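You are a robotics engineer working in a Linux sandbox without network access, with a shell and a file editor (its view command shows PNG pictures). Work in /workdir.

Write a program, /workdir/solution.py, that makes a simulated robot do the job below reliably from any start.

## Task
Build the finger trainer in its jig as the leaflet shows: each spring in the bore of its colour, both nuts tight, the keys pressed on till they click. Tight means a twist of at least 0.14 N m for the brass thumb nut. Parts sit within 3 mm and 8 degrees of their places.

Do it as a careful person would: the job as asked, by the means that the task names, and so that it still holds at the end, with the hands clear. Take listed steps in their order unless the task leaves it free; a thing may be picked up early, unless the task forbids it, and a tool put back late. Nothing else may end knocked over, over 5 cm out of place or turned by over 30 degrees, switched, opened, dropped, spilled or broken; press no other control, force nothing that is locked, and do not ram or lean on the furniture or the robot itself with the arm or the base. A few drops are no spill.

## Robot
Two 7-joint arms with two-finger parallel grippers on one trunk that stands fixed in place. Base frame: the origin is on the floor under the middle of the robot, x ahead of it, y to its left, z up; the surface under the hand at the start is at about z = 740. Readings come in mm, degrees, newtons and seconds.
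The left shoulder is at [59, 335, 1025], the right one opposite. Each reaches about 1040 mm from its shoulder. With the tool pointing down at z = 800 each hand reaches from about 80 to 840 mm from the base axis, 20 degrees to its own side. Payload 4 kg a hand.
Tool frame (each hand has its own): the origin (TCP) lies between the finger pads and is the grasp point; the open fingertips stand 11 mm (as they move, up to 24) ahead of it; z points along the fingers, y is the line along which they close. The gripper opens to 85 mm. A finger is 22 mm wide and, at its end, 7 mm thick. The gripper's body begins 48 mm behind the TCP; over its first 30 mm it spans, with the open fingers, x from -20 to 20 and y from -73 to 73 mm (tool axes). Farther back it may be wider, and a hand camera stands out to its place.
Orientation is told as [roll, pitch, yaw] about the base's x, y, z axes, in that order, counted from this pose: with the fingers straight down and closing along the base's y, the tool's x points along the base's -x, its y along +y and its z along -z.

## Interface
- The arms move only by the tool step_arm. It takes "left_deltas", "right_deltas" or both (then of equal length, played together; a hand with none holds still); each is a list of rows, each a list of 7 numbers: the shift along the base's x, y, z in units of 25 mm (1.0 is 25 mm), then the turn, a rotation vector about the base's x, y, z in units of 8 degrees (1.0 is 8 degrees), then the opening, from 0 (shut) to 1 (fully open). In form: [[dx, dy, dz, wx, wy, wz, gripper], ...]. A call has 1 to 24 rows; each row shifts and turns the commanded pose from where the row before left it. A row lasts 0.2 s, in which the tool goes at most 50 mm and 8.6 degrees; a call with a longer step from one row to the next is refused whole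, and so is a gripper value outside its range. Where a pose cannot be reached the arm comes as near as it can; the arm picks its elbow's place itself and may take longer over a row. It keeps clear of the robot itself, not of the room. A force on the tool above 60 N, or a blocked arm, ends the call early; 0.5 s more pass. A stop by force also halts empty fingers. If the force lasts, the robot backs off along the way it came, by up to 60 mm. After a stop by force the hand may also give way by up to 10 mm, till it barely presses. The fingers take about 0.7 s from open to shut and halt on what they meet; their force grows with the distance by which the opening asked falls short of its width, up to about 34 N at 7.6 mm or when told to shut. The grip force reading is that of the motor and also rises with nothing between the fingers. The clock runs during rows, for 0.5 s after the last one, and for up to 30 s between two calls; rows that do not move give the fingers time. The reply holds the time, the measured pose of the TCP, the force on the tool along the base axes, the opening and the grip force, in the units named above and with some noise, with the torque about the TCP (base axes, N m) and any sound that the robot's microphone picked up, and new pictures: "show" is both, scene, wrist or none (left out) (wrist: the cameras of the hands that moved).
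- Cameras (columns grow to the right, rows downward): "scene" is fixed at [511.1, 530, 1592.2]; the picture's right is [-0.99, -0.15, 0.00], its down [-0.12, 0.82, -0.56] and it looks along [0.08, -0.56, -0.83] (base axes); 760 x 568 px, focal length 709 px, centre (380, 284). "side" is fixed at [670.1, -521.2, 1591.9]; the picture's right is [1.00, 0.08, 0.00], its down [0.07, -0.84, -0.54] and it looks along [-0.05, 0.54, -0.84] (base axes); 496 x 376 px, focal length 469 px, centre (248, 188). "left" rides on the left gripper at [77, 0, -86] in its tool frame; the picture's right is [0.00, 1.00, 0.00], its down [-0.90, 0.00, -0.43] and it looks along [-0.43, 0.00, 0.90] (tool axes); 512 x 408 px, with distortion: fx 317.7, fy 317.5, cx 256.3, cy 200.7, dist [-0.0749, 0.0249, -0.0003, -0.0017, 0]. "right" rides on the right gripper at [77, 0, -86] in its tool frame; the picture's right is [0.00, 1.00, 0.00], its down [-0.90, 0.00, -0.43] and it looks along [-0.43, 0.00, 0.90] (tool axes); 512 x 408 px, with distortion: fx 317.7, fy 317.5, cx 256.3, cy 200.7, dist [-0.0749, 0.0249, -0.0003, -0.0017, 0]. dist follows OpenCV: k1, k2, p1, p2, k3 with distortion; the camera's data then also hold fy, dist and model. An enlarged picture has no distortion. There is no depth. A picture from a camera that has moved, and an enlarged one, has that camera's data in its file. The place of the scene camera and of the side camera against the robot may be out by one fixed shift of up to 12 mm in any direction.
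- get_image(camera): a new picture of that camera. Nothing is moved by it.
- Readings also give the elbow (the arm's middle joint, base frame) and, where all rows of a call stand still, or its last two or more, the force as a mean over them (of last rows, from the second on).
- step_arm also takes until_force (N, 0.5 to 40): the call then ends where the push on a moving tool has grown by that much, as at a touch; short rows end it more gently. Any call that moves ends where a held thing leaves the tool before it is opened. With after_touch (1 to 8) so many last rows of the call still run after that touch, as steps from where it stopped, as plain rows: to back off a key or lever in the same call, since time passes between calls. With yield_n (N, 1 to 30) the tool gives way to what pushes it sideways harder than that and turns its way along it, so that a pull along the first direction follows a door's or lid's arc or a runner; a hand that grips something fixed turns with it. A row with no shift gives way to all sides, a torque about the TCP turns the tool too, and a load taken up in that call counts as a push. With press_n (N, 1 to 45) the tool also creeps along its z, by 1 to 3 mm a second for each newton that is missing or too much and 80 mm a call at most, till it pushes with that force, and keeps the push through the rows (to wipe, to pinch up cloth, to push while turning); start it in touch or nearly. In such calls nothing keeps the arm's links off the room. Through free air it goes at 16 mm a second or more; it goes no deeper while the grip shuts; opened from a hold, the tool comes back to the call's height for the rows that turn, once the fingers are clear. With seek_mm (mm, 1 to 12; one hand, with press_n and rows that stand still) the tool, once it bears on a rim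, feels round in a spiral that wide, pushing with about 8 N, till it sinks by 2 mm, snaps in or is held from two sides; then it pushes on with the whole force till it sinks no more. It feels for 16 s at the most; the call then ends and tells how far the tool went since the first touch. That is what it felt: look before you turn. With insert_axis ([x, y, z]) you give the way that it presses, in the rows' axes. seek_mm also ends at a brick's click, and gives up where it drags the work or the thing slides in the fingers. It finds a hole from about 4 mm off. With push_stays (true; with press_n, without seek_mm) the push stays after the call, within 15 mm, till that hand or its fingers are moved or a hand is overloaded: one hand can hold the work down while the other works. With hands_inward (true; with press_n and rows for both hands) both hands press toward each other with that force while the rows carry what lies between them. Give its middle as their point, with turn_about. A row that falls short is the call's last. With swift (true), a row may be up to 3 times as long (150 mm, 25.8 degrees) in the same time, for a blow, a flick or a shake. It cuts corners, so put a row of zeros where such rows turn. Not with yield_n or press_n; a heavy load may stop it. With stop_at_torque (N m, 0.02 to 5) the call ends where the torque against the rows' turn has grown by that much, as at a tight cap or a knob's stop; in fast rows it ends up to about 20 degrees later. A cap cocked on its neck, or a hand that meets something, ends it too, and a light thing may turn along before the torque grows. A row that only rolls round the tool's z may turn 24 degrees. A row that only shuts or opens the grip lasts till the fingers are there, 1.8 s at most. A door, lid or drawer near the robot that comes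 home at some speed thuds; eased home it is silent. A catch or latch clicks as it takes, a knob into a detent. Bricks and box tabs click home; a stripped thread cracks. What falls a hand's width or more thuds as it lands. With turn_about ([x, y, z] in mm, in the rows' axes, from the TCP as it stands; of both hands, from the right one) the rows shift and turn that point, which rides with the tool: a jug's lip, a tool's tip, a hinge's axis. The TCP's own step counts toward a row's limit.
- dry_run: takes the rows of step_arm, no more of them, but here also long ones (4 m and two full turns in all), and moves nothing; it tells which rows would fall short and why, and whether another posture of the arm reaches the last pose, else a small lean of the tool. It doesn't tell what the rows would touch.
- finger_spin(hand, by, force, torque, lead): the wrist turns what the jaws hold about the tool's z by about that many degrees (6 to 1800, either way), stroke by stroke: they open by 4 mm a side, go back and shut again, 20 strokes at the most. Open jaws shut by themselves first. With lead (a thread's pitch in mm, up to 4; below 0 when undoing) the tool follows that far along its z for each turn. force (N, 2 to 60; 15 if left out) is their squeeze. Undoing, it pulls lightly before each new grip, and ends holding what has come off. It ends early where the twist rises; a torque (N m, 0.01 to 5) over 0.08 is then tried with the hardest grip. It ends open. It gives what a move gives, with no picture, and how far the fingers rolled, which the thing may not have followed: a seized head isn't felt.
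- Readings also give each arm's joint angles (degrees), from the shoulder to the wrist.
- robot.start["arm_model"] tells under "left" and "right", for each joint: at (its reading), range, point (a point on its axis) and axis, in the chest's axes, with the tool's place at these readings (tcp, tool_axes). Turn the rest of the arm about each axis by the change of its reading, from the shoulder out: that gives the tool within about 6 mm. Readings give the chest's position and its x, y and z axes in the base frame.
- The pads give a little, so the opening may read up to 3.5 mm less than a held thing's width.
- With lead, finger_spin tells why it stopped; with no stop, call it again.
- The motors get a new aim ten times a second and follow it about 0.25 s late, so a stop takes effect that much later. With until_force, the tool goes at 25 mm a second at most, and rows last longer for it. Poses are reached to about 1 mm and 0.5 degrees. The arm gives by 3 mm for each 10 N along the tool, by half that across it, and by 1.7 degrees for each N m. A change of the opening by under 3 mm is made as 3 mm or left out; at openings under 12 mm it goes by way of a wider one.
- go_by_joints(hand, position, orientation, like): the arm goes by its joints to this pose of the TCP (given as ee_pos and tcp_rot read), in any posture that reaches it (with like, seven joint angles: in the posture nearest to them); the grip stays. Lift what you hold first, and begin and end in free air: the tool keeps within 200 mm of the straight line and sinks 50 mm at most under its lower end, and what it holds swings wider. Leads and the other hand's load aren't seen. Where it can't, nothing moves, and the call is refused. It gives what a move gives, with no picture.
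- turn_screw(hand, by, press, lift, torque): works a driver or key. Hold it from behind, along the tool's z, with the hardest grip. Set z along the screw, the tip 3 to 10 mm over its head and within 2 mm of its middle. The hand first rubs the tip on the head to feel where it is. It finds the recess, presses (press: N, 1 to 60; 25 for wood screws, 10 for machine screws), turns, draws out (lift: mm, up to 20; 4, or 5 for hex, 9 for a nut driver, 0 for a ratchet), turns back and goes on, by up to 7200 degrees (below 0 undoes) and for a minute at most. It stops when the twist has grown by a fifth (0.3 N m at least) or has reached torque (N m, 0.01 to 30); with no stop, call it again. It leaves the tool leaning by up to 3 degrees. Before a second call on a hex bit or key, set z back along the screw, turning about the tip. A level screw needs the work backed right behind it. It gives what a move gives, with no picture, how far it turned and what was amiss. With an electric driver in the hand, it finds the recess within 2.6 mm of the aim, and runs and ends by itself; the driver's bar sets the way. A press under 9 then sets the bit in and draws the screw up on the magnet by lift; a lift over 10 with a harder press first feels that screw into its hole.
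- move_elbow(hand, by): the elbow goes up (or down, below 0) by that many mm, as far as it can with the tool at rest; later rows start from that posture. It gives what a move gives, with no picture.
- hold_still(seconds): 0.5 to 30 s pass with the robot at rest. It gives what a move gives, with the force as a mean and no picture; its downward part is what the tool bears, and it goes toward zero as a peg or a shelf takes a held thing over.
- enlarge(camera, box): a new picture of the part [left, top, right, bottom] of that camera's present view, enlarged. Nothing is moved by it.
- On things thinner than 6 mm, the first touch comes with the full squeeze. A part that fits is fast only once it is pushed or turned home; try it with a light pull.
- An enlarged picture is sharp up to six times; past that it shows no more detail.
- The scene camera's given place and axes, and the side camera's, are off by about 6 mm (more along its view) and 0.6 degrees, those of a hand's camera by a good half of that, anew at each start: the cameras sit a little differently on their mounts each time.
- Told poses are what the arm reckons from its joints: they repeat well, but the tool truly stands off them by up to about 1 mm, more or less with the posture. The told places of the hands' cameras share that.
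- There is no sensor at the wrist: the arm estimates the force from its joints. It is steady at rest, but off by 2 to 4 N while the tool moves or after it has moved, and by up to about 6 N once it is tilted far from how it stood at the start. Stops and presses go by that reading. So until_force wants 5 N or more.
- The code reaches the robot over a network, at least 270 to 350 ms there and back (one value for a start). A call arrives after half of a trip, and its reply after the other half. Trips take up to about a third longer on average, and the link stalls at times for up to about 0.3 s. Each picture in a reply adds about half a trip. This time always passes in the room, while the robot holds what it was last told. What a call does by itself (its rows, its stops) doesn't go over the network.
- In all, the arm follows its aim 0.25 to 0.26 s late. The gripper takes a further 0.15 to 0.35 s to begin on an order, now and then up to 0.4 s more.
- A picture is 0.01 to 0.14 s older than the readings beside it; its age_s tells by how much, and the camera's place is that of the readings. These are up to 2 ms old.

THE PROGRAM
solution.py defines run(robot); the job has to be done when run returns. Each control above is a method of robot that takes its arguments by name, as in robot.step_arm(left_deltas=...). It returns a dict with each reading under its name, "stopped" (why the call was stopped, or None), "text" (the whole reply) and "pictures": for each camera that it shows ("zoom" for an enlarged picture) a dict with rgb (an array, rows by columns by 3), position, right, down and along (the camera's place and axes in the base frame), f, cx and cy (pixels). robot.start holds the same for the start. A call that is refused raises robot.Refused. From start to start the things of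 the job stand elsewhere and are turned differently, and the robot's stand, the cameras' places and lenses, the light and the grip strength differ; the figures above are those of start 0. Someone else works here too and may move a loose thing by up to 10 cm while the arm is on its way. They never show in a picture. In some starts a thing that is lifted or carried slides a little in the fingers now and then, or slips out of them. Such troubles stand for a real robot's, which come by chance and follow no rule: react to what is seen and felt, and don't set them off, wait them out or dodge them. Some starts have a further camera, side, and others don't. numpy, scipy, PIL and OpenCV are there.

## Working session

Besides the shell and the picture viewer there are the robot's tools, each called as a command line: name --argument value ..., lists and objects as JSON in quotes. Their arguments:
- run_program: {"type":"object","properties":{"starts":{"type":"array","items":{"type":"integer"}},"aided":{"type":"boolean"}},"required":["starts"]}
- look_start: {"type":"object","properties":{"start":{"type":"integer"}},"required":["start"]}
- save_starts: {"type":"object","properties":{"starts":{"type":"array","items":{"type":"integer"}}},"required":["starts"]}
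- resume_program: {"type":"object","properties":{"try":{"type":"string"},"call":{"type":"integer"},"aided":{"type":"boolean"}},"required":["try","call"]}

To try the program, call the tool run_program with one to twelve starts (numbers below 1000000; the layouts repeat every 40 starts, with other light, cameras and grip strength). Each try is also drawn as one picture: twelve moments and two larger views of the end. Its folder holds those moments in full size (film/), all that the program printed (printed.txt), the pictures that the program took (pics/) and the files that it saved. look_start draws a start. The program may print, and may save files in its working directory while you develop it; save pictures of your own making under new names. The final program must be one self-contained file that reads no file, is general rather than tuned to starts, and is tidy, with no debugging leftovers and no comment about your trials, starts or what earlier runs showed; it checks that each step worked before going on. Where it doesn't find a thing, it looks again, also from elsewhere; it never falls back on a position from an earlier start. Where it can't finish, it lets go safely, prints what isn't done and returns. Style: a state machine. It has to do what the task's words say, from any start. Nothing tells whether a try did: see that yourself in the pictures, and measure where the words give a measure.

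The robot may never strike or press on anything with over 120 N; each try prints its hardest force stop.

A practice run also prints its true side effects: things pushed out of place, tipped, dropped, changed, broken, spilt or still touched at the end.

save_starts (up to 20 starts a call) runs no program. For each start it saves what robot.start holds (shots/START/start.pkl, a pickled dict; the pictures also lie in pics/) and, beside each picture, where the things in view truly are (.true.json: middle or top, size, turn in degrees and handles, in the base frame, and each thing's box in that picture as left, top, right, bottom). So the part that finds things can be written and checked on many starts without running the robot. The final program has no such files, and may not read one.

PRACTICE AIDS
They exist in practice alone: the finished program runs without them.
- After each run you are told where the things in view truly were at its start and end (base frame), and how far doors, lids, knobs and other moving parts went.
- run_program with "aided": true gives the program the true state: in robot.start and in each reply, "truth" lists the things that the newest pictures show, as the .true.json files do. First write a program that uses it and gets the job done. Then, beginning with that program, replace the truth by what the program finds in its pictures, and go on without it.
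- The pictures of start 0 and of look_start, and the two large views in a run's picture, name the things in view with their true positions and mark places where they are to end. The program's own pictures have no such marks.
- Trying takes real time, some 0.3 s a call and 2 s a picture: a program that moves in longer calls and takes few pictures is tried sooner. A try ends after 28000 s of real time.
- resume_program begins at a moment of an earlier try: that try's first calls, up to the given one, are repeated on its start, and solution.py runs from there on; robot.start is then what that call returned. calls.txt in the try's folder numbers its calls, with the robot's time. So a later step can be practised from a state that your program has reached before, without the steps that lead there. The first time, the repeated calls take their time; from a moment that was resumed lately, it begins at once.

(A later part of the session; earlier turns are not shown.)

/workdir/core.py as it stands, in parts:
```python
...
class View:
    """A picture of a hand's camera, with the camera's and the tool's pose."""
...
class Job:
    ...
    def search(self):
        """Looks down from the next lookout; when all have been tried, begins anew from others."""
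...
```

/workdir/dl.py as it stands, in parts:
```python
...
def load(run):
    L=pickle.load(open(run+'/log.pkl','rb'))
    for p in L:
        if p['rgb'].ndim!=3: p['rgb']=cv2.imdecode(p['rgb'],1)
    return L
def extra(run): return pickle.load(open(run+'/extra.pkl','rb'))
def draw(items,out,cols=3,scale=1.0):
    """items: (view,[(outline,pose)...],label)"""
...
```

run_program --starts '[2,3,5,6,7,8]' --aided true

```text
start 2: the program ran to its end; ended at 970 s after 416 calls; force stops 0; side effects: none; picture: runs/017_start2/film.png
truly, at the start (base frame, mm): black trainer frame middle [801.0, 72.0, 775.0], turned -121.0 degrees; silver guide plate middle [849.0, -107.0, 755.0], turned -58.0 degrees; yellow spring middle [617.0, 152.0, 776.0], turned -111.0 degrees; white plunger middle [602.0, 264.0, 765.0], turned -111.0 degrees; red spring middle [653.0, 245.0, 776.0], turned -111.0 degrees; white plunger middle [584.0, 218.0, 765.0], turned -111.0 degrees; green spring middle [599.0, 105.0, 776.0], turned -111.0 degrees; white plunger middle [566.0, 171.0, 765.0], turned -111.0 degrees; blue spring middle [635.0, 198.0, 776.0], turned -111.0 degrees; white plunger middle [548.0, 125.0, 765.0], turned -111.0 degrees; teal finger key middle [638.0, -126.0, 747.0], turned -88.0 degrees; teal finger key middle [556.0, -236.0, 747.0], turned -76.0 degrees; teal finger key middle [674.0, -131.0, 747.0], turned -89.0 degrees; teal finger key middle [739.0, -241.0, 747.0], turned -120.0 degrees; brass thumb nut middle [571.0, -192.0, 752.0], turned -75.0 degrees; brass thumb nut middle [729.0, -307.0, 752.0], turned -124.0 degrees
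truly, at the end (base frame, mm): black trainer frame middle [700.0, -1.0, 785.0], turned -91.0 degrees; silver guide plate middle [700.0, -1.0, 806.0], turned -91.0 degrees; yellow spring middle [700.0, 32.0, 778.0], turned -111.0 degrees; white plunger middle [700.0, 32.0, 807.0], turned -112.0 degrees; red spring middle [700.0, 11.0, 778.0], turned -112.0 degrees; white plunger middle [835.0, -18.0, 746.0], turned 136.0 degrees; green spring middle [700.0, -11.0, 778.0], turned -112.0 degrees; white plunger middle [700.0, -11.0, 807.0], turned -113.0 degrees; blue spring middle [700.0, -34.0, 778.0], turned -112.0 degrees; white plunger middle [700.0, -34.0, 807.0], turned -113.0 degrees; teal finger key middle [700.0, 32.0, 827.0], turned -73.0 degrees; teal finger key middle [700.0, -34.0, 827.0], turned -76.0 degrees; teal finger key middle [700.0, 13.0, 816.0], turned -92.0 degrees; teal finger key middle [700.0, -11.0, 827.0], turned -121.0 degrees; brass thumb nut middle [701.0, 65.0, 821.0], turned -83.0 degrees; brass thumb nut middle [699.0, -67.0, 821.0], turned -109.0 degrees
The finger trainer is built.
9:FIND>FIND@196 9:AIM>AIM@208 11:PICK>FIND@249 14:PICK>FIND@309 14:FIND>FIND@311 15:CHECK>CHECK@361 | sim 970s real 1376s calls 416

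start 3: the program ran to its end; ended at 951 s after 405 calls; force stops 0; side effects: none; picture: runs/017_start3/film.png
truly, at the start (base frame, mm): black trainer frame middle [857.0, 64.0, 775.0], turned -96.0 degrees; silver guide plate middle [773.0, -55.0, 755.0], turned -99.0 degrees; yellow spring middle [671.0, 288.0, 776.0], turned -60.0 degrees; white plunger middle [574.0, 348.0, 765.0], turned -60.0 degrees; red spring middle [621.0, 375.0, 776.0], turned -60.0 degrees; white plunger middle [599.0, 305.0, 765.0], turned -60.0 degrees; green spring middle [696.0, 245.0, 776.0], turned -60.0 degrees; white plunger middle [624.0, 262.0, 765.0], turned -60.0 degrees; blue spring middle [646.0, 332.0, 776.0], turned -60.0 degrees; white plunger middle [649.0, 218.0, 765.0], turned -60.0 degrees; teal finger key middle [601.0, -145.0, 747.0], turned -103.0 degrees; teal finger key middle [595.0, -274.0, 747.0], turned -120.0 degrees; teal finger key middle [646.0, -173.0, 747.0], turned -80.0 degrees; teal finger key middle [696.0, -182.0, 747.0], turned -63.0 degrees; brass thumb nut middle [767.0, -227.0, 752.0], turned -53.0 degrees; brass thumb nut middle [591.0, -317.0, 752.0], turned -100.0 degrees
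truly, at the end (base frame, mm): black trainer frame middle [700.0, 0.0, 785.0], turned -90.0 degrees; silver guide plate middle [700.0, 0.0, 806.0], turned -90.0 degrees; yellow spring middle [700.0, 33.0, 778.0], turned -60.0 degrees; white plunger middle [700.0, 33.0, 807.0], turned -60.0 degrees; red spring middle [700.0, 11.0, 778.0], turned -60.0 degrees; white plunger middle [701.0, 11.0, 807.0], turned -60.0 degrees; green spring middle [701.0, -11.0, 778.0], turned -60.0 degrees; white plunger middle [701.0, -11.0, 807.0], turned -60.0 degrees; blue spring middle [701.0, -33.0, 778.0], turned -59.0 degrees; white plunger middle [701.0, -33.0, 807.0], turned -60.0 degrees; teal finger key middle [700.0, 33.0, 827.0], turned -133.0 degrees; teal finger key middle [701.0, -33.0, 827.0], turned -121.0 degrees; teal finger key middle [701.0, 11.0, 827.0], turned -51.0 degrees; teal finger key middle [701.0, -11.0, 827.0], turned -64.0 degrees; brass thumb nut middle [700.0, 66.0, 821.0], turned -55.0 degrees; brass thumb nut middle [701.0, -66.0, 821.0], turned -119.0 degrees
The finger trainer is built.
4:FIND>FIND@104 4:FIND>FIND@107 7:FIND>FIND@168 8:AIM>AIM@199 | sim 951s real 1373s calls 405

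start 5: the program ran to its end; ended at 550 s after 375 calls; force stops 0; side effects: none; picture: runs/017_start5/film.png
truly, at the start (base frame, mm): black trainer frame middle [829.0, 143.0, 775.0], turned -104.0 degrees; silver guide plate middle [826.0, -163.0, 755.0], turned -73.0 degrees; yellow spring middle [713.0, 270.0, 776.0], turned -67.0 degrees; white plunger middle [624.0, 342.0, 765.0], turned -67.0 degrees; red spring middle [674.0, 363.0, 776.0], turned -67.0 degrees; white plunger middle [644.0, 295.0, 765.0], turned -67.0 degrees; green spring middle [732.0, 224.0, 776.0], turned -67.0 degrees; white plunger middle [663.0, 249.0, 765.0], turned -67.0 degrees; blue spring middle [694.0, 316.0, 776.0], turned -67.0 degrees; white plunger middle [683.0, 203.0, 765.0], turned -67.0 degrees; teal finger key middle [670.0, -165.0, 747.0], turned -88.0 degrees; teal finger key middle [559.0, -188.0, 747.0], turned -93.0 degrees; teal finger key middle [681.0, -236.0, 747.0], turned -56.0 degrees; teal finger key middle [617.0, -151.0, 747.0], turned -55.0 degrees; brass thumb nut middle [568.0, -260.0, 752.0], turned -95.0 degrees; brass thumb nut middle [671.0, -300.0, 752.0], turned -102.0 degrees
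truly, at the end (base frame, mm): black trainer frame middle [700.0, -1.0, 785.0], turned -90.0 degrees; silver guide plate middle [826.0, -163.0, 755.0], turned -73.0 degrees; yellow spring middle [699.0, 32.0, 778.0], turned -68.0 degrees; white plunger middle [700.0, -12.0, 807.0], turned -73.0 degrees; red spring middle [700.0, 10.0, 778.0], turned -68.0 degrees; white plunger middle [607.0, 110.0, 746.0], turned -82.0 degrees; green spring middle [700.0, -12.0, 778.0], turned -70.0 degrees; white plunger middle [700.0, -34.0, 807.0], turned -68.0 degrees; blue spring middle [700.0, -34.0, 778.0], turned -69.0 degrees; white plunger middle [789.0, -13.0, 746.0], turned 154.0 degrees; teal finger key middle [670.0, -165.0, 747.0], turned -88.0 degrees; teal finger key middle [559.0, -188.0, 747.0], turned -93.0 degrees; teal finger key middle [681.0, -236.0, 747.0], turned -56.0 degrees; teal finger key middle [617.0, -151.0, 747.0], turned -55.0 degrees; brass thumb nut middle [568.0, -260.0, 752.0], turned -95.0 degrees; brass thumb nut middle [671.0, -300.0, 752.0], turned -102.0 degrees
Stopped: too many tries to find. Not done: put a plunger on the red spring; put a plunger on the yellow spring; put on the guide plate; put on the nut at the square end; put on the nut at the round end; tighten the nut at the square end; tighten the nut at the round end; press on the key over the yellow spring; press on the key over the red spring; press on the key over the green spring; press on the key over the blue spring
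5:INSERT>AIM@146 5:AIM>AIM@149 5:AIM>AIM@152 5:AIM>AIM@155 5:CHECK>LOST@165 5:FIND>FIND@171 5:FIND>FIND@173 5:FIND>FIND@176 6:AIM>AIM@204 6:AIM>AIM@207 6:AIM>AIM@210 6:CHECK>LOST@220 7:FIND>FIND@250 7:FIND>FIND@258 7:FIND>FIND@260 7:FIND>FIND@266 7:FIND>FIND@273 7:FIND>FIND@276 7:FIND>FIND@279 7:FIND>FIND@281 7:FIND>FIND@284 7:FIND>FIND@287 7:PICK>FIND@298 7:FIND>FIND@301 7:FIND>FIND@309 7:FIND>FIND@311 7:FIND>FIND@322 7:FIND>FIND@325 7:FIND>FIND@328 7:FIND>FIND@330 7:FIND>FIND@333 7:FIND>FIND@336 7:FIND>FIND@338 7:FIND>FIND@340 7:FIND>FIND@342 7:FIND>FIND@344 7:FIND>FIND@346 7:FIND>FIND@351 7:FIND>FIND@353 7:FIND>FIND@361 7:FIND>FIND@363 7:FIND>FIND@374 | sim 550s real 528s calls 375

start 6: the program ran to its end; ended at 304 s after 216 calls; force stops 0; side effects: none; picture: runs/017_start6/film.png
truly, at the start (base frame, mm): black trainer frame middle [824.0, 70.0, 775.0], turned -102.0 degrees; silver guide plate middle [797.0, -126.0, 755.0], turned -107.0 degrees; yellow spring middle [678.0, 210.0, 776.0], turned -124.0 degrees; white plunger middle [688.0, 323.0, 765.0], turned -124.0 degrees; red spring middle [733.0, 294.0, 776.0], turned -124.0 degrees; white plunger middle [660.0, 282.0, 765.0], turned -124.0 degrees; green spring middle [650.0, 169.0, 776.0], turned -124.0 degrees; white plunger middle [633.0, 240.0, 765.0], turned -124.0 degrees; blue spring middle [705.0, 252.0, 776.0], turned -124.0 degrees; white plunger middle [605.0, 199.0, 765.0], turned -124.0 degrees; teal finger key middle [687.0, -158.0, 747.0], turned -106.0 degrees; teal finger key middle [547.0, -192.0, 747.0], turned -62.0 degrees; teal finger key middle [610.0, -75.0, 747.0], turned -51.0 degrees; teal finger key middle [694.0, -283.0, 747.0], turned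 -60.0 degrees; brass thumb nut middle [770.0, -286.0, 752.0], turned -130.0 degrees; brass thumb nut middle [615.0, -243.0, 752.0], turned -103.0 degrees
truly, at the end (base frame, mm): black trainer frame middle [701.0, -1.0, 785.0], turned -90.0 degrees; silver guide plate middle [797.0, -126.0, 755.0], turned -107.0 degrees; yellow spring middle [701.0, 33.0, 778.0], turned -125.0 degrees; white plunger middle [688.0, 323.0, 765.0], turned -124.0 degrees; red spring middle [701.0, 10.0, 778.0], turned -124.0 degrees; white plunger middle [660.0, 282.0, 765.0], turned -124.0 degrees; green spring middle [701.0, -12.0, 778.0], turned -124.0 degrees; white plunger middle [633.0, 240.0, 765.0], turned -124.0 degrees; blue spring middle [700.0, -33.0, 778.0], turned -127.0 degrees; white plunger middle [586.0, 257.0, 746.0], turned -46.0 degrees; teal finger key middle [687.0, -158.0, 747.0], turned -106.0 degrees; teal finger key middle [547.0, -192.0, 747.0], turned -62.0 degrees; teal finger key middle [610.0, -75.0, 747.0], turned -51.0 degrees; teal finger key middle [694.0, -283.0, 747.0], turned -60.0 degrees; brass thumb nut middle [770.0, -286.0, 752.0], turned -130.0 degrees; brass thumb nut middle [615.0, -243.0, 752.0], turned -103.0 degrees
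Stopped: too many tries to aim. Not done: put a plunger on the blue spring; put a plunger on the green spring; put a plunger on the red spring; put a plunger on the yellow spring; put on the guide plate; put on the nut at the square end; put on the nut at the round end; tighten the nut at the square end; tighten the nut at the round end; press on the key over the yellow spring; press on the key over the red spring; press on the key over the green spring; press on the key over the blue spring
5:INSERT>AIM@127 5:INSERT>AIM@135 5:INSERT>AIM@143 5:INSERT>AIM@152 5:INSERT>AIM@160 5:INSERT>AIM@169 5:INSERT>AIM@179 5:INSERT>AIM@190 5:INSERT>AIM@201 5:INSERT>AIM@209 | sim 304s real 348s calls 216

start 7: the program ran to its end; ended at 972 s after 409 calls; force stops 0; side effects: none; picture: runs/017_start7/film.png
truly, at the start (base frame, mm): black trainer frame middle [847.0, 68.0, 775.0], turned -77.0 degrees; silver guide plate middle [792.0, -164.0, 755.0], turned -106.0 degrees; yellow spring middle [661.0, 226.0, 776.0], turned -103.0 degrees; white plunger middle [630.0, 336.0, 765.0], turned -103.0 degrees; red spring middle [682.0, 324.0, 776.0], turned -103.0 degrees; white plunger middle [619.0, 287.0, 765.0], turned -103.0 degrees; green spring middle [650.0, 177.0, 776.0], turned -103.0 degrees; white plunger middle [608.0, 238.0, 765.0], turned -103.0 degrees; blue spring middle [671.0, 275.0, 776.0], turned -103.0 degrees; white plunger middle [597.0, 189.0, 765.0], turned -103.0 degrees; teal finger key middle [666.0, -175.0, 747.0], turned -85.0 degrees; teal finger key middle [619.0, -251.0, 747.0], turned -116.0 degrees; teal finger key middle [620.0, -168.0, 747.0], turned -96.0 degrees; teal finger key middle [635.0, -130.0, 747.0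], turned -74.0 degrees; brass thumb nut middle [551.0, -236.0, 752.0], turned -61.0 degrees; brass thumb nut middle [767.0, -329.0, 752.0], turned -89.0 degrees
truly, at the end (base frame, mm): black trainer frame middle [700.0, -1.0, 785.0], turned -90.0 degrees; silver guide plate middle [700.0, 0.0, 806.0], turned -90.0 degrees; yellow spring middle [700.0, 32.0, 778.0], turned -103.0 degrees; white plunger middle [699.0, 32.0, 807.0], turned -104.0 degrees; red spring middle [700.0, 10.0, 778.0], turned -103.0 degrees; white plunger middle [700.0, 11.0, 807.0], turned -105.0 degrees; green spring middle [700.0, -12.0, 778.0], turned -103.0 degrees; white plunger middle [700.0, -11.0, 807.0], turned -101.0 degrees; blue spring middle [700.0, -33.0, 778.0], turned -105.0 degrees; white plunger middle [700.0, -33.0, 807.0], turned -103.0 degrees; teal finger key middle [700.0, 11.0, 827.0], turned -85.0 degrees; teal finger key middle [700.0, -33.0, 827.0], turned -116.0 degrees; teal finger key middle [699.0, 32.0, 827.0], turned -52.0 degrees; teal finger key middle [700.0, -11.0, 827.0], turned -76.0 degrees; brass thumb nut middle [700.0, 65.0, 821.0], turned -87.0 degrees; brass thumb nut middle [700.0, -67.0, 821.0], turned -61.0 degrees
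The finger trainer is built.
7:FIND>FIND@149 9:FIND>FIND@194 11:PICK>FIND@239 14:PICK>FIND@301 14:FIND>FIND@303 | sim 972s real 1441s calls 409

start 8: the program ran to its end; ended at 452 s after 319 calls; force stops 0; side effects: none; picture: runs/017_start8/film.png
truly, at the start (base frame, mm): black trainer frame middle [802.0, 79.0, 775.0], turned -117.0 degrees; silver guide plate middle [803.0, -109.0, 755.0], turned -107.0 degrees; yellow spring middle [671.0, 221.0, 776.0], turned -94.0 degrees; white plunger middle [625.0, 325.0, 765.0], turned -94.0 degrees; red spring middle [679.0, 320.0, 776.0], turned -94.0 degrees; white plunger middle [621.0, 275.0, 765.0], turned -94.0 degrees; green spring middle [668.0, 171.0, 776.0], turned -94.0 degrees; white plunger middle [617.0, 225.0, 765.0], turned -94.0 degrees; blue spring middle [675.0, 271.0, 776.0], turned -94.0 degrees; white plunger middle [614.0, 175.0, 765.0], turned -94.0 degrees; teal finger key middle [646.0, -101.0, 747.0], turned -118.0 degrees; teal finger key middle [613.0, -195.0, 747.0], turned -93.0 degrees; teal finger key middle [625.0, -59.0, 747.0], turned -72.0 degrees; teal finger key middle [713.0, -222.0, 747.0], turned -93.0 degrees; brass thumb nut middle [771.0, -260.0, 752.0], turned -88.0 degrees; brass thumb nut middle [599.0, -265.0, 752.0], turned -69.0 degrees
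truly, at the end (base frame, mm): black trainer frame middle [701.0, -1.0, 785.0], turned -90.0 degrees; silver guide plate middle [803.0, -109.0, 755.0], turned -107.0 degrees; yellow spring middle [701.0, 32.0, 778.0], turned -95.0 degrees; white plunger middle [701.0, 10.0, 807.0], turned -96.0 degrees; red spring middle [701.0, 10.0, 778.0], turned -95.0 degrees; white plunger middle [685.0, 120.0, 753.0], turned 122.0 degrees; green spring middle [701.0, -12.0, 778.0], turned -95.0 degrees; white plunger middle [701.0, -12.0, 807.0], turned -95.0 degrees; blue spring middle [701.0, -34.0, 778.0], turned -95.0 degrees; white plunger middle [701.0, -34.0, 807.0], turned -95.0 degrees; teal finger key middle [646.0, -101.0, 747.0], turned -118.0 degrees; teal finger key middle [613.0, -195.0, 747.0], turned -93.0 degrees; teal finger key middle [625.0, -59.0, 747.0], turned -72.0 degrees; teal finger key middle [713.0, -222.0, 747.0], turned -93.0 degrees; brass thumb nut middle [771.0, -260.0, 752.0], turned -88.0 degrees; brass thumb nut middle [599.0, -265.0, 752.0], turned -69.0 degrees
Stopped: the plunger is nowhere to be seen. Not done: put a plunger on the yellow spring; put on the guide plate; put on the nut at the square end; put on the nut at the round end; tighten the nut at the square end; tighten the nut at the round end; press on the key over the yellow spring; press on the key over the red spring; press on the key over the green spring; press on the key over the blue spring
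7:AIM>LOST@156 7:FIND>FIND@161 8:FIND>FIND@189 8:FIND>FIND@191 8:FIND>FIND@204 8:FIND>FIND@207 8:FIND>FIND@210 8:FIND>FIND@213 8:FIND>FIND@217 8:FIND>FIND@220 8:FIND>FIND@223 8:FIND>FIND@225 8:FIND>FIND@242 8:FIND>FIND@245 8:FIND>FIND@248 8:FIND>FIND@250 8:PICK>FIND@256 8:FIND>FIND@259 8:FIND>FIND@262 8:FIND>FIND@269 8:FIND>FIND@271 8:FIND>FIND@279 8:FIND>FIND@288 8:FIND>FIND@291 8:FIND>FIND@294 8:FIND>FIND@297 8:PICK>FIND@307 8:FIND>FIND@310 8:FIND>FIND@313 8:FIND>FIND@316 8:FIND>FIND@318 | sim 452s real 426s calls 319
```

```bash
cd /workdir; cat > tr.py <<'E'
import sys,glob,re
f=glob.glob('runs/'+sys.argv[1]+'*')[0]+'/trace.txt'; a,b=int(sys.argv[2]),int(sys.argv[3]); n=0
brief=len(sys.argv)>4
for l in open(f):
    m=re.match(r'\s+#(\d+)',l) or re.search(r'\] call (\d+)',l)
    if m: n=int(m.group(1))
    if a<=n<=b:
        if brief and (l.startswith('  #') and not any(k in l for k in ('stopped','heard','until','seek','spin'))): continue
        l=l.rstrip().replace('stopped in row','stop r').replace('the force on the tool changed by as much as was asked','FORCE').replace("{'until_force': ",'{uf ').replace(' lean [ 0. -0.]','').replace(' lean [-0. -0.]','').replace(' lean [-0.  0.]','').replace(' lean [0. 0.]','').replace('_outline','').replace('.0,',',').replace('.0]',']')
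        print(re.sub(r' +',' ',l)[:int(sys.argv[5]) if len(sys.argv)>5 else 260])
E
python3 tr.py 017_start6 108 143
```

```text
 #108 166.2 l 2x [0. 0. 0.] {'press_n': 6, 'seek_mm': 3} -> [699.8, 37.1, 810.4] [-0.4, 17.5, 89.7] F[-0.3, -1.1, 3.5] w13.2 stop r 2 (left hand): it sank and bears again, or is held from two sides the left tool went since the first touch: [-0.2, 0.3, -25]
 held at [-0.1 -0.27 7.92]
 TRUTH [([701, 32, 778], -125, 2)]
RELEASE [put in the yellow spring] call 108 t=166
 #109 167.6 l 1x [0. 0. 0.] -> [699.8, 37.1, 810.3] [-0.4, 17.4, 89.7] F[0, -1, 3.1] w22.4
 #110 169.6 l 6x [ 0.1 7.9 76.1] -> [699.8, 45.2, 886.6] [-0.5, 17.5, 89.7] F[0.3, -0.4, 2.1] w22.4
CHECK [put in the yellow spring] call 110 t=170
 fit36 pic39 spring_top [700.5 32.41 758.11] yaw -90.1 q1.00 marks 1.00
 TRUTH [([701, 32, 778], -125, 0)]
NEXT_STEP [put in the yellow spring] call 111 t=170
FIND [put a plunger on the blue spring] call 111 t=170
 #112 172.8 l 10x [-95.2 232.9 44.2] -> [604.1, 278, 930.3] [-0.3, 18, 89.8] F[0.1, -2, 1.2] w22.4
 fit37 pic41 plunger [604.36 198.25 743.85] yaw 0.0 q0.79 marks 0.96
 plan left [ 90. -18. 0.] flip 180 stretch 551 cpu 0.1
PICK [put a plunger on the blue spring] call 114 t=173
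 #115 175.8 l 6x [ -0.7 -74.4 -103.1] -> [603.9, 202.9, 827.1] [-0.2, 17.9, 89.8] F[-0.6, -1.2, 2] w22.4
 fit38 pic42 plunger [604.21 198.44 743.8 ] yaw 90.0 q0.88 marks 1.00
 #117 178.6 l 8x [ -0.2 0.3 -32. ] {uf 8} -> [603.4, 203.5, 795.9] [-0.2, 17.9, 89.8] F[1.2, -0.1, 2.4] w22.4
 #118 180.2 l 1x [0. 0. 0.] -> [603.5, 203.6, 796.3] [-0.2, 17.9, 89.8] F[1.2, -0.1, 2.7] w8.0
 #119 181.6 l 3x [ 0. 0. 32.] -> [603.7, 204.1, 828.6] [-0.2, 17.9, 89.8] F[0.6, 0.4, 0.5] w8.0
 TRUTH [([688, 323, 765], -124, 0), ([660, 282, 765], -124, 0), ([633, 240, 765], -124, 0), ([605, 199, 797], -124, 0)]
AIM [put a plunger on the blue spring] call 119 t=182
 #120 184.8 l 12x [ 95.8 -224.2 72.7] -> [700.1, -20.2, 900.3] [0, 17.9, 90.1] F[-0.5, 0.8, 0.8] w8.0
 fit39 pic43 plunger [700.14 -25.33 847.85] yaw 90.2 lean [-0. 0.4] q0.52
 fit40 pic43 plunger [699.89 -20.55 840.6 ] yaw 90.2 lean [ 0.2 -13.7] q0.62
 hold change [0.32 0.57 8.57] [ -0.15 -13.93 -0.03]
 fit41 pic44 spring_top [700.42 -34.18 758.08] yaw -90.1 q1.00
 TRUTH [([688, 323, 765], -124, 0), ([660, 282, 765], -124, 0), ([633, 240, 765], -124, 0), ([701, -25, 869], -123, 0)]
INSERT [put a plunger on the blue spring] call 122 t=185
 #123 186.9 l 2x [ 0.9 0.5 -29.7] -> [700.7, -20.5, 870.6] [-0.3, 32, 89.7] F[1.1, -0.2, 0.5] w8.0
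 #124 188.1 l 2x [ -0.1 0.1 -12. ] -> [700.7, -19.9, 859.1] [-0.4, 31.9, 89.7] F[0.2, -0.9, 0.8] w8.0
 #125 190.4 l 6x [ 0. 0. -17.3] {uf 7} -> [700.9, -20, 847.2] [-0.4, 32.1, 89.6] F[0.4, -0.4, 2] w8.0 stop r 6 (left hand): FORCE
 #126 191.7 l 2x [ 0. 0. -5.5] {uf 10} -> [701.4, -20.4, 847.1] [-0.4, 32, 89.6] F[0.3, 0.9, 6.7] w8.0
 #127 193.3 l 4x [ 0. 0. 20.7] -> [700.7, -20.1, 862.1] [-0.3, 31.7, 89.7] F[1.3, -1, 0.5] w8.0
 held at [ 0.06 0.24 54.26]
 TRUTH [([688, 323, 765], -124, 0), ([660, 282, 765], -124, 0), ([633, 240, 765], -124, 0), ([702, -32, 833], -125, 14)]
AIM [put a plunger on the blue spring] call 127 t=193
 #128 194.9 l 4x [11.8 12.2 43.7] -> [712.6, -8.2, 906.1] [-0.3, 31.7, 89.7] F[0.8, -0.7, 1.2] w8.0
 fit42 pic45 plunger [712.97 -21.75 848.21] yaw 90.0 lean [-0.2 -1.4] q0.71
 hold change [-0.06 -0.24 -0.04] [ 0.14 -1.38 0.1 ]
 fit43 pic46 spring_top [699.84 -33.75 758.07] yaw -90.1 q1.00
 TRUTH [([688, 323, 765], -124, 0), ([660, 282, 765], -124, 0), ([633, 240, 765], -124, 0), ([713, -20, 877], -125, 14)]
INSERT [put a plunger on the blue spring] call 130 t=195
 #131 196.9 l 2x [-12.9 -10.9 -35.5] -> [699.5, -18.4, 870.4] [-0.4, 33.5, 89.7] F[0.6, -0.5, 0.9] w8.0
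 #132 198.1 l 2x [ 0.1 -0.2 -12. ] -> [699.6, -19, 858.8] [-0.4, 33.5, 89.6] F[2, -1.6, 1.3] w8.0
 #133 200.5 l 6x [ 0. 0. -17.5] {uf 7} -> [699.7, -19.6, 846.9] [-0.4, 33.5, 89.6] F[0.2, -0.5, 2.7] w8.0 stop r 6 (left hand): FORCE
 #134 201.7 l 2x [ 0. 0. -5.6] {uf 10} -> [700.7, -19.1, 846.6] [-0.7, 33.9, 89.5] F[-0.2, 0.1, 8.7] w8.0
 #135 203.3 l 4x [ 0. 0. 20.6] -> [699.6, -18.4, 862.3] [-0.4, 33.4, 89.6] F[1.6, -1.7, 0.7] w8.0
 held at [-0.38 0.12 54.92]
 TRUTH [([688, 323, 765], -124, 0), ([660, 282, 765], -124, 0), ([633, 240, 765], -124, 0), ([700, -32, 834], -125, 16)]
AIM [put a plunger on the blue spring] call 135 t=203
 #136 204.9 l 4x [12.1 11.4 43.1] -> [711.7, -7.5, 905.7] [0.1, 33.3, 89.9] F[1.5, 0.6, 1.3] w8.0
 fit44 pic47 plunger [711.85 -22.99 847.88] yaw 89.9 lean [0.1 0.5] q0.73
 hold change [-0.01 -0.22 -0.07] [0.09 0.29 0.06]
 fit45 pic48 spring_top [699.58 -33.79 758.06] yaw -90.1 q1.00
 TRUTH [([688, 323, 765], -124, 0), ([660, 282, 765], -124, 0), ([633, 240, 765], -124, 0), ([712, -21, 876], -125, 16)]
INSERT [put a plunger on the blue spring] call 138 t=205
 #139 206.9 l 2x [-12.5 -11.9 -35.1] -> [700.1, -19.3, 869.6] [0, 32.8, 89.9] F[0.1, -0.6, 0.2] w8.0
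 #140 208.1 l 2x [ -0.3 0. -11.7] -> [699.2, -19.4, 858.3] [0, 32.8, 89.9] F[0.8, -2.6, 1.4] w8.0
 #141 210.3 l 6x [ 0. 0. -16.8] {uf 7} -> [700, -20.3, 847] [0, 32.8, 89.9] F[1.3, -1, 3] w8.0 stop r 6 (left hand): FORCE
 #142 211.5 l 2x [ 0. 0. -5.5] {uf 10} -> [699.9, -20.2, 846.8] [-0.1, 33.2, 89.7] F[0.5, -1, 9.9] w8.0
 #143 213.1 l 4x [ 0. 0. 20.6] -> [698.9, -19.4, 861.4] [0.1, 32.8, 89.9] F[1.2, -1.4, 0.5] w8.0
 held at [ 0.1 -0.45 53.93]
 TRUTH [([688, 323, 765], -124, 0), ([660, 282, 765], -124, 0), ([633, 240, 765], -124, 0), ([700, -32, 833], -125, 15)]
AIM [put a plunger on the blue spring] call 143 t=213
```

```bash
cd /workdir && python3 tr.py 017_start5 128 165
```

```text
 #128 198.4 l 6x [-0.5 7.6 75.5] -> [699.2, 45.3, 884.1] [-0.8, 17.5, 89.4] F[-0.1, 0.5, -1.6] w22.6
CHECK [put in the yellow spring] call 128 t=198
 fit36 pic44 spring_top [700.42 33.3 758.87] yaw -90.1 q1.00 marks 1.00
 TRUTH [([700, 33, 778], -67, 0)]
NEXT_STEP [put in the yellow spring] call 129 t=198
FIND [put a plunger on the blue spring] call 129 t=198
 #130 201.8 l 10x [-18.8 236.8 38.8] -> [681.1, 282.2, 923.2] [0.1, 18, 89.8] F[-0.4, -0.6, -1] w22.6
 fit37 pic46 plunger [683.81 203.77 744.65] yaw -0.0 q0.90 marks 1.00
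 plan left [ 90. -18. 0.] flip 180 stretch 631 cpu 0.1
PICK [put a plunger on the blue spring] call 132 t=202
 #133 205.1 l 6x [ 2.6 -73.4 -94.9] -> [683.9, 208.2, 827.8] [0.1, 18, 89.8] F[-0.1, 0, 0.2] w22.6
 fit38 pic47 plunger [683.66 203.86 744.6 ] yaw 90.0 q0.90 marks 1.00
 #135 208.1 l 8x [ -0.3 0.3 -31.9] {uf 8} -> [683.3, 208.8, 795.8] [0.1, 18, 90.4] F[1, 0.4, 0.2] w22.6
 #136 209.7 l 1x [0. 0. 0.] -> [683.3, 208.8, 796.2] [0, 18, 90.4] F[1.1, 0.3, 0.4] w8.1
 #137 211.1 l 3x [ 0. 0. 32.] -> [683.2, 208.7, 828.3] [0, 18, 90.3] F[0.7, -0.2, -0.5] w8.1
 TRUTH [([624, 342, 765], -67, 0), ([644, 295, 765], -67, 0), ([663, 249, 765], -67, 0), ([683, 203, 797], -67, 0)]
AIM [put a plunger on the blue spring] call 137 t=211
 #138 214.2 l 11x [ 17. -229.8 72.3] -> [700.1, -20.9, 899.8] [0.1, 18.1, 90.4] F[1.3, 0.3, -0.5] w8.1
 fit39 pic48 plunger [701.2 -25.2 848.45] yaw 89.9 lean [ 0. -2.4] q0.45
 fit40 pic48 plunger [699.81 -20.72 843.92] yaw 89.8 lean [ 0.3 -18.7] q0.53
 hold change [3.05 0.68 7.97] [ -0.12 -19.07 -0.02]
 fit41 pic49 spring_top [700.68 -33.19 758.8 ] yaw -90.1 q1.00
 TRUTH [([624, 342, 765], -67, 0), ([644, 295, 765], -67, 0), ([663, 249, 765], -67, 0), ([700, -26, 869], -67, 0)]
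INSERT [put a plunger on the blue spring] call 140 t=214
 #141 216.9 l 3x [ 0.6 5.5 -33.2] -> [700, -15.8, 866.4] [0.2, 37, 90.3] F[1.5, 0.2, -0.9] w8.1
 #142 218.1 l 2x [ 0.2 0.1 -11.9] -> [701.3, -15.4, 855.4] [-0.2, 37.5, 90] F[1.6, -0.7, -1.6] w8.1
 #143 219.1 l 1x [-0.3 0.1 -0.3] -> [701.1, -15.5, 854.9] [-0.2, 37.5, 90] F[1.6, -0.6, -1.6] w8.1
 #144 221.2 l 6x [ 0. 0. -17.] {uf 7} -> [701.4, -15.6, 845.1] [-0.2, 37.5, 90] F[2.2, -0.6, 0.6] w8.1 stop r 6 (left hand): FORCE
 #145 222.7 l 3x [ 0. 0. -7.2] {uf 10} -> [701.8, -15.5, 844.9] [-0.4, 37.8, 90] F[1.5, 0.2, 8.8] w8.1
 #146 224.3 l 4x [ 0. 0. 18.9] -> [700.7, -16, 856.8] [-0.1, 37.2, 90.1] F[0.7, -0.2, -0.7] w8.1
 held at [ 0.66 -0.19 52.8 ]
 TRUTH [([624, 342, 765], -67, 0), ([644, 295, 765], -67, 0), ([663, 249, 765], -67, 0), ([700, -31, 829], -67, 19)]
AIM [put a plunger on the blue spring] call 146 t=224
 #147 226.0 l 4x [-11.9 12.5 45.2] -> [688.9, -3.1, 902.3] [-0.2, 37.1, 90.4] F[0.5, 0.8, -2.3] w8.1
 fit42 pic50 plunger [688.87 -21.77 848.22] yaw 90.0 lean [-0.1 -0.1] q0.58
 fit43 pic50 plunger [689.07 -22.26 836.4 ] yaw 90.0 lean [0. 1.1] q0.82
 hold change [-7.14 -0.19 9.49] [-0.05 1.12 -0.04]
 fit44 pic51 spring_top [700.71 -33.97 758.78] yaw -90.1 q0.00
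 TRUTH [([624, 342, 765], -67, 0), ([644, 295, 765], -67, 0), ([663, 249, 765], -67, 0), ([689, -18, 874], -67, 19)]
AIM [put a plunger on the blue spring] call 149 t=226
 #150 228.6 l 3x [23.7 -0.8 12.1] -> [712.9, -3.1, 914.2] [0, 36, 90] F[1.2, -0.6, -1.6] w8.1
 fit45 pic52 plunger [712.58 -20.35 848.6 ] yaw 89.6 lean [ 0.1 -3.3] q0.56
 fit46 pic52 plunger [712.67 -29.22 846.65] yaw 89.6 lean [0.1 9.3] q0.60
 hold change [0.86 0.13 3.4 ] [0.07 9.31 0.06]
 fit47 pic53 spring_top [700.71 -33.97 758.78] yaw -90.1 q0.00
 TRUTH [([624, 342, 765], -67, 0), ([644, 295, 765], -67, 0), ([663, 249, 765], -67, 0), ([712, -18, 886], -67, 18)]
AIM [put a plunger on the blue spring] call 152 t=229
 #153 231.3 l 4x [-11.9 -7.4 5.2] -> [700.8, -10.7, 919.4] [-0.1, 26.8, 90.4] F[-0.2, -0.5, -1.8] w8.1
 fit48 pic54 plunger [700.97 -24.37 848.74] yaw 90.0 lean [-0. -1.5] q0.60
 fit49 pic54 plunger [701.24 -34.32 845.58] yaw 89.9 lean [ 1.1 -1.9] q0.69
 hold change [ 7.55 -0.83 7.34] [-1.05 -2. -0.45]
 fit50 pic55 spring_top [700.71 -33.97 758.78] yaw -90.1 q0.00
 TRUTH [([624, 342, 765], -67, 0), ([644, 295, 765], -67, 0), ([663, 249, 765], -67, 0), ([701, -21, 889], -68, 9)]
AIM [put a plunger on the blue spring] call 155 t=231
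 #156 233.9 l 3x [-1.6 21.3 2.3] -> [698.9, 10.8, 922.3] [-1.6, 28.5, 89.6] F[0.6, 0.9, 0.9] w8.1
 fit51 pic56 plunger [701.72 -15.8 848.68] yaw 89.8 lean [-0.3 0.7] q0.60
 fit52 pic56 plunger [701.96 -18.15 840.03] yaw 89.3 lean [-2.1 8.1] q0.60
 hold change [-6.12 0.3 6.99] [1.64 8.28 1.02]
 fit53 pic57 spring_top [700.76 -33.27 758.79] yaw -90.1 q1.00
 TRUTH [([624, 342, 765], -67, 0), ([644, 295, 765], -67, 0), ([663, 249, 765], -67, 0), ([699, -1, 892], -68, 11)]
INSERT [put a plunger on the blue spring] call 158 t=234
 #159 236.2 l 2x [ 1.8 -27.4 -23.1] -> [701.4, -17.2, 899] [0.4, 20.3, 90.9] F[0.6, 0.2, -2.1] w8.1
 #160 237.4 l 2x [ -0.1 0. -12.1] -> [700.7, -17.3, 887.2] [0.5, 20.3, 90.8] F[-0.1, 0.6, -1.9] w8.1
 #161 239.5 l 6x [ 0. 0. -17.4] {uf 7} -> [700.6, -17.1, 868.8] [0.5, 20.3, 90.8] F[0.9, 0.4, 0.1] w8.1
 held at [-0.02 0.06 33.04]
 TRUTH [([624, 342, 765], -67, 0), ([644, 295, 765], -67, 0), ([663, 249, 765], -67, 0), ([700, -24, 838], -68, 2)]
RELEASE [put a plunger on the blue spring] call 161 t=240
 #162 241.0 l 1x [0. 0. 0.] -> [700.3, -17.2, 869.4] [0.5, 20.3, 90.8] F[1.5, 0.3, 0] w17.0
 #163 243.0 l 6x [-0.1 18.1 64.4] -> [699.8, 0.8, 933.9] [0.8, 20.2, 90.8] F[1.1, -0.1, -2.3] w17.0
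CHECK [put a plunger on the blue spring] call 163 t=243
 fit54 pic58 plunger [700.89 -33.99 786.79] yaw -90.1 q0.50
 fit55 pic59 spring_top [700.69 -33.28 758.78] yaw -90.1 q1.00
 TRUTH [([624, 342, 765], -67, 0), ([644, 295, 765], -67, 0), ([663, 249, 765], -67, 0), ([698, -5, 803], 93, 94)]
LOST [put a plunger on the blue spring] call 165 t=243
```

```bash
cd /workdir && cat > t9.py <<'E'
import sys,glob,core,dl,numpy as np
from core import *
items=[]
for r in ('015_start0','015_start1','017_start2','017_start3','017_start5','017_start6','017_start7','017_start8'):
    L=dl.load('runs/'+r); E=dl.extra('runs/'+r); seen=set(); n=0
    for i,o,T,q in E['fits']:
        if i is None or i in seen or o!='plunger_outline' or not L[i]['tag'].startswith('aim'): continue
        seen.add(i); p=L[i]; n+=1
        if n==1: items.append((View(p,p['mount'],p['opening'],p['mat']),[(plunger_outline,T)],f'{r} {i} {q:.2f}'))
        print(r,i,round(q,2),end='; ')
    print()
dl.draw(items,'view/a.png',4,0.95)
E
python3 t9.py
```

```text
015_start0 43 0.63; 015_start0 49 0.79; 015_start0 55 0.73; 015_start0 61 0.82; 
015_start1 43 0.88; 015_start1 49 0.67; 015_start1 55 0.81; 015_start1 61 0.84; 
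017_start2 43 0.88; 017_start2 49 0.64; 017_start2 55 0.59; 017_start2 61 0.59; 
017_start3 52 0.61; 017_start3 58 0.54; 017_start3 65 0.44; 017_start3 71 0.48; 017_start3 72 0.54; 
017_start5 48 0.45; 017_start5 50 0.58; 017_start5 52 0.56; 017_start5 54 0.6; 017_start5 56 0.6; 017_start5 67 0.64; 017_start5 73 0.55; 017_start5 75 0.66; 017_start5 77 0.66; 017_start5 79 0.66; 017_start5 87 0.58; 
017_start6 43 0.52; 017_start6 45 0.71; 017_start6 47 0.73; 017_start6 49 0.86; 017_start6 51 0.86; 017_start6 53 0.81; 017_start6 55 0.73; 017_start6 57 0.73; 017_start6 59 0.76; 017_start6 61 0.76; 
017_start7 43 1.0; 017_start7 49 1.0; 017_start7 56 1.0; 017_start7 62 0.73; 
017_start8 43 0.76; 017_start8 49 0.7; 017_start8 60 0.79; 
```

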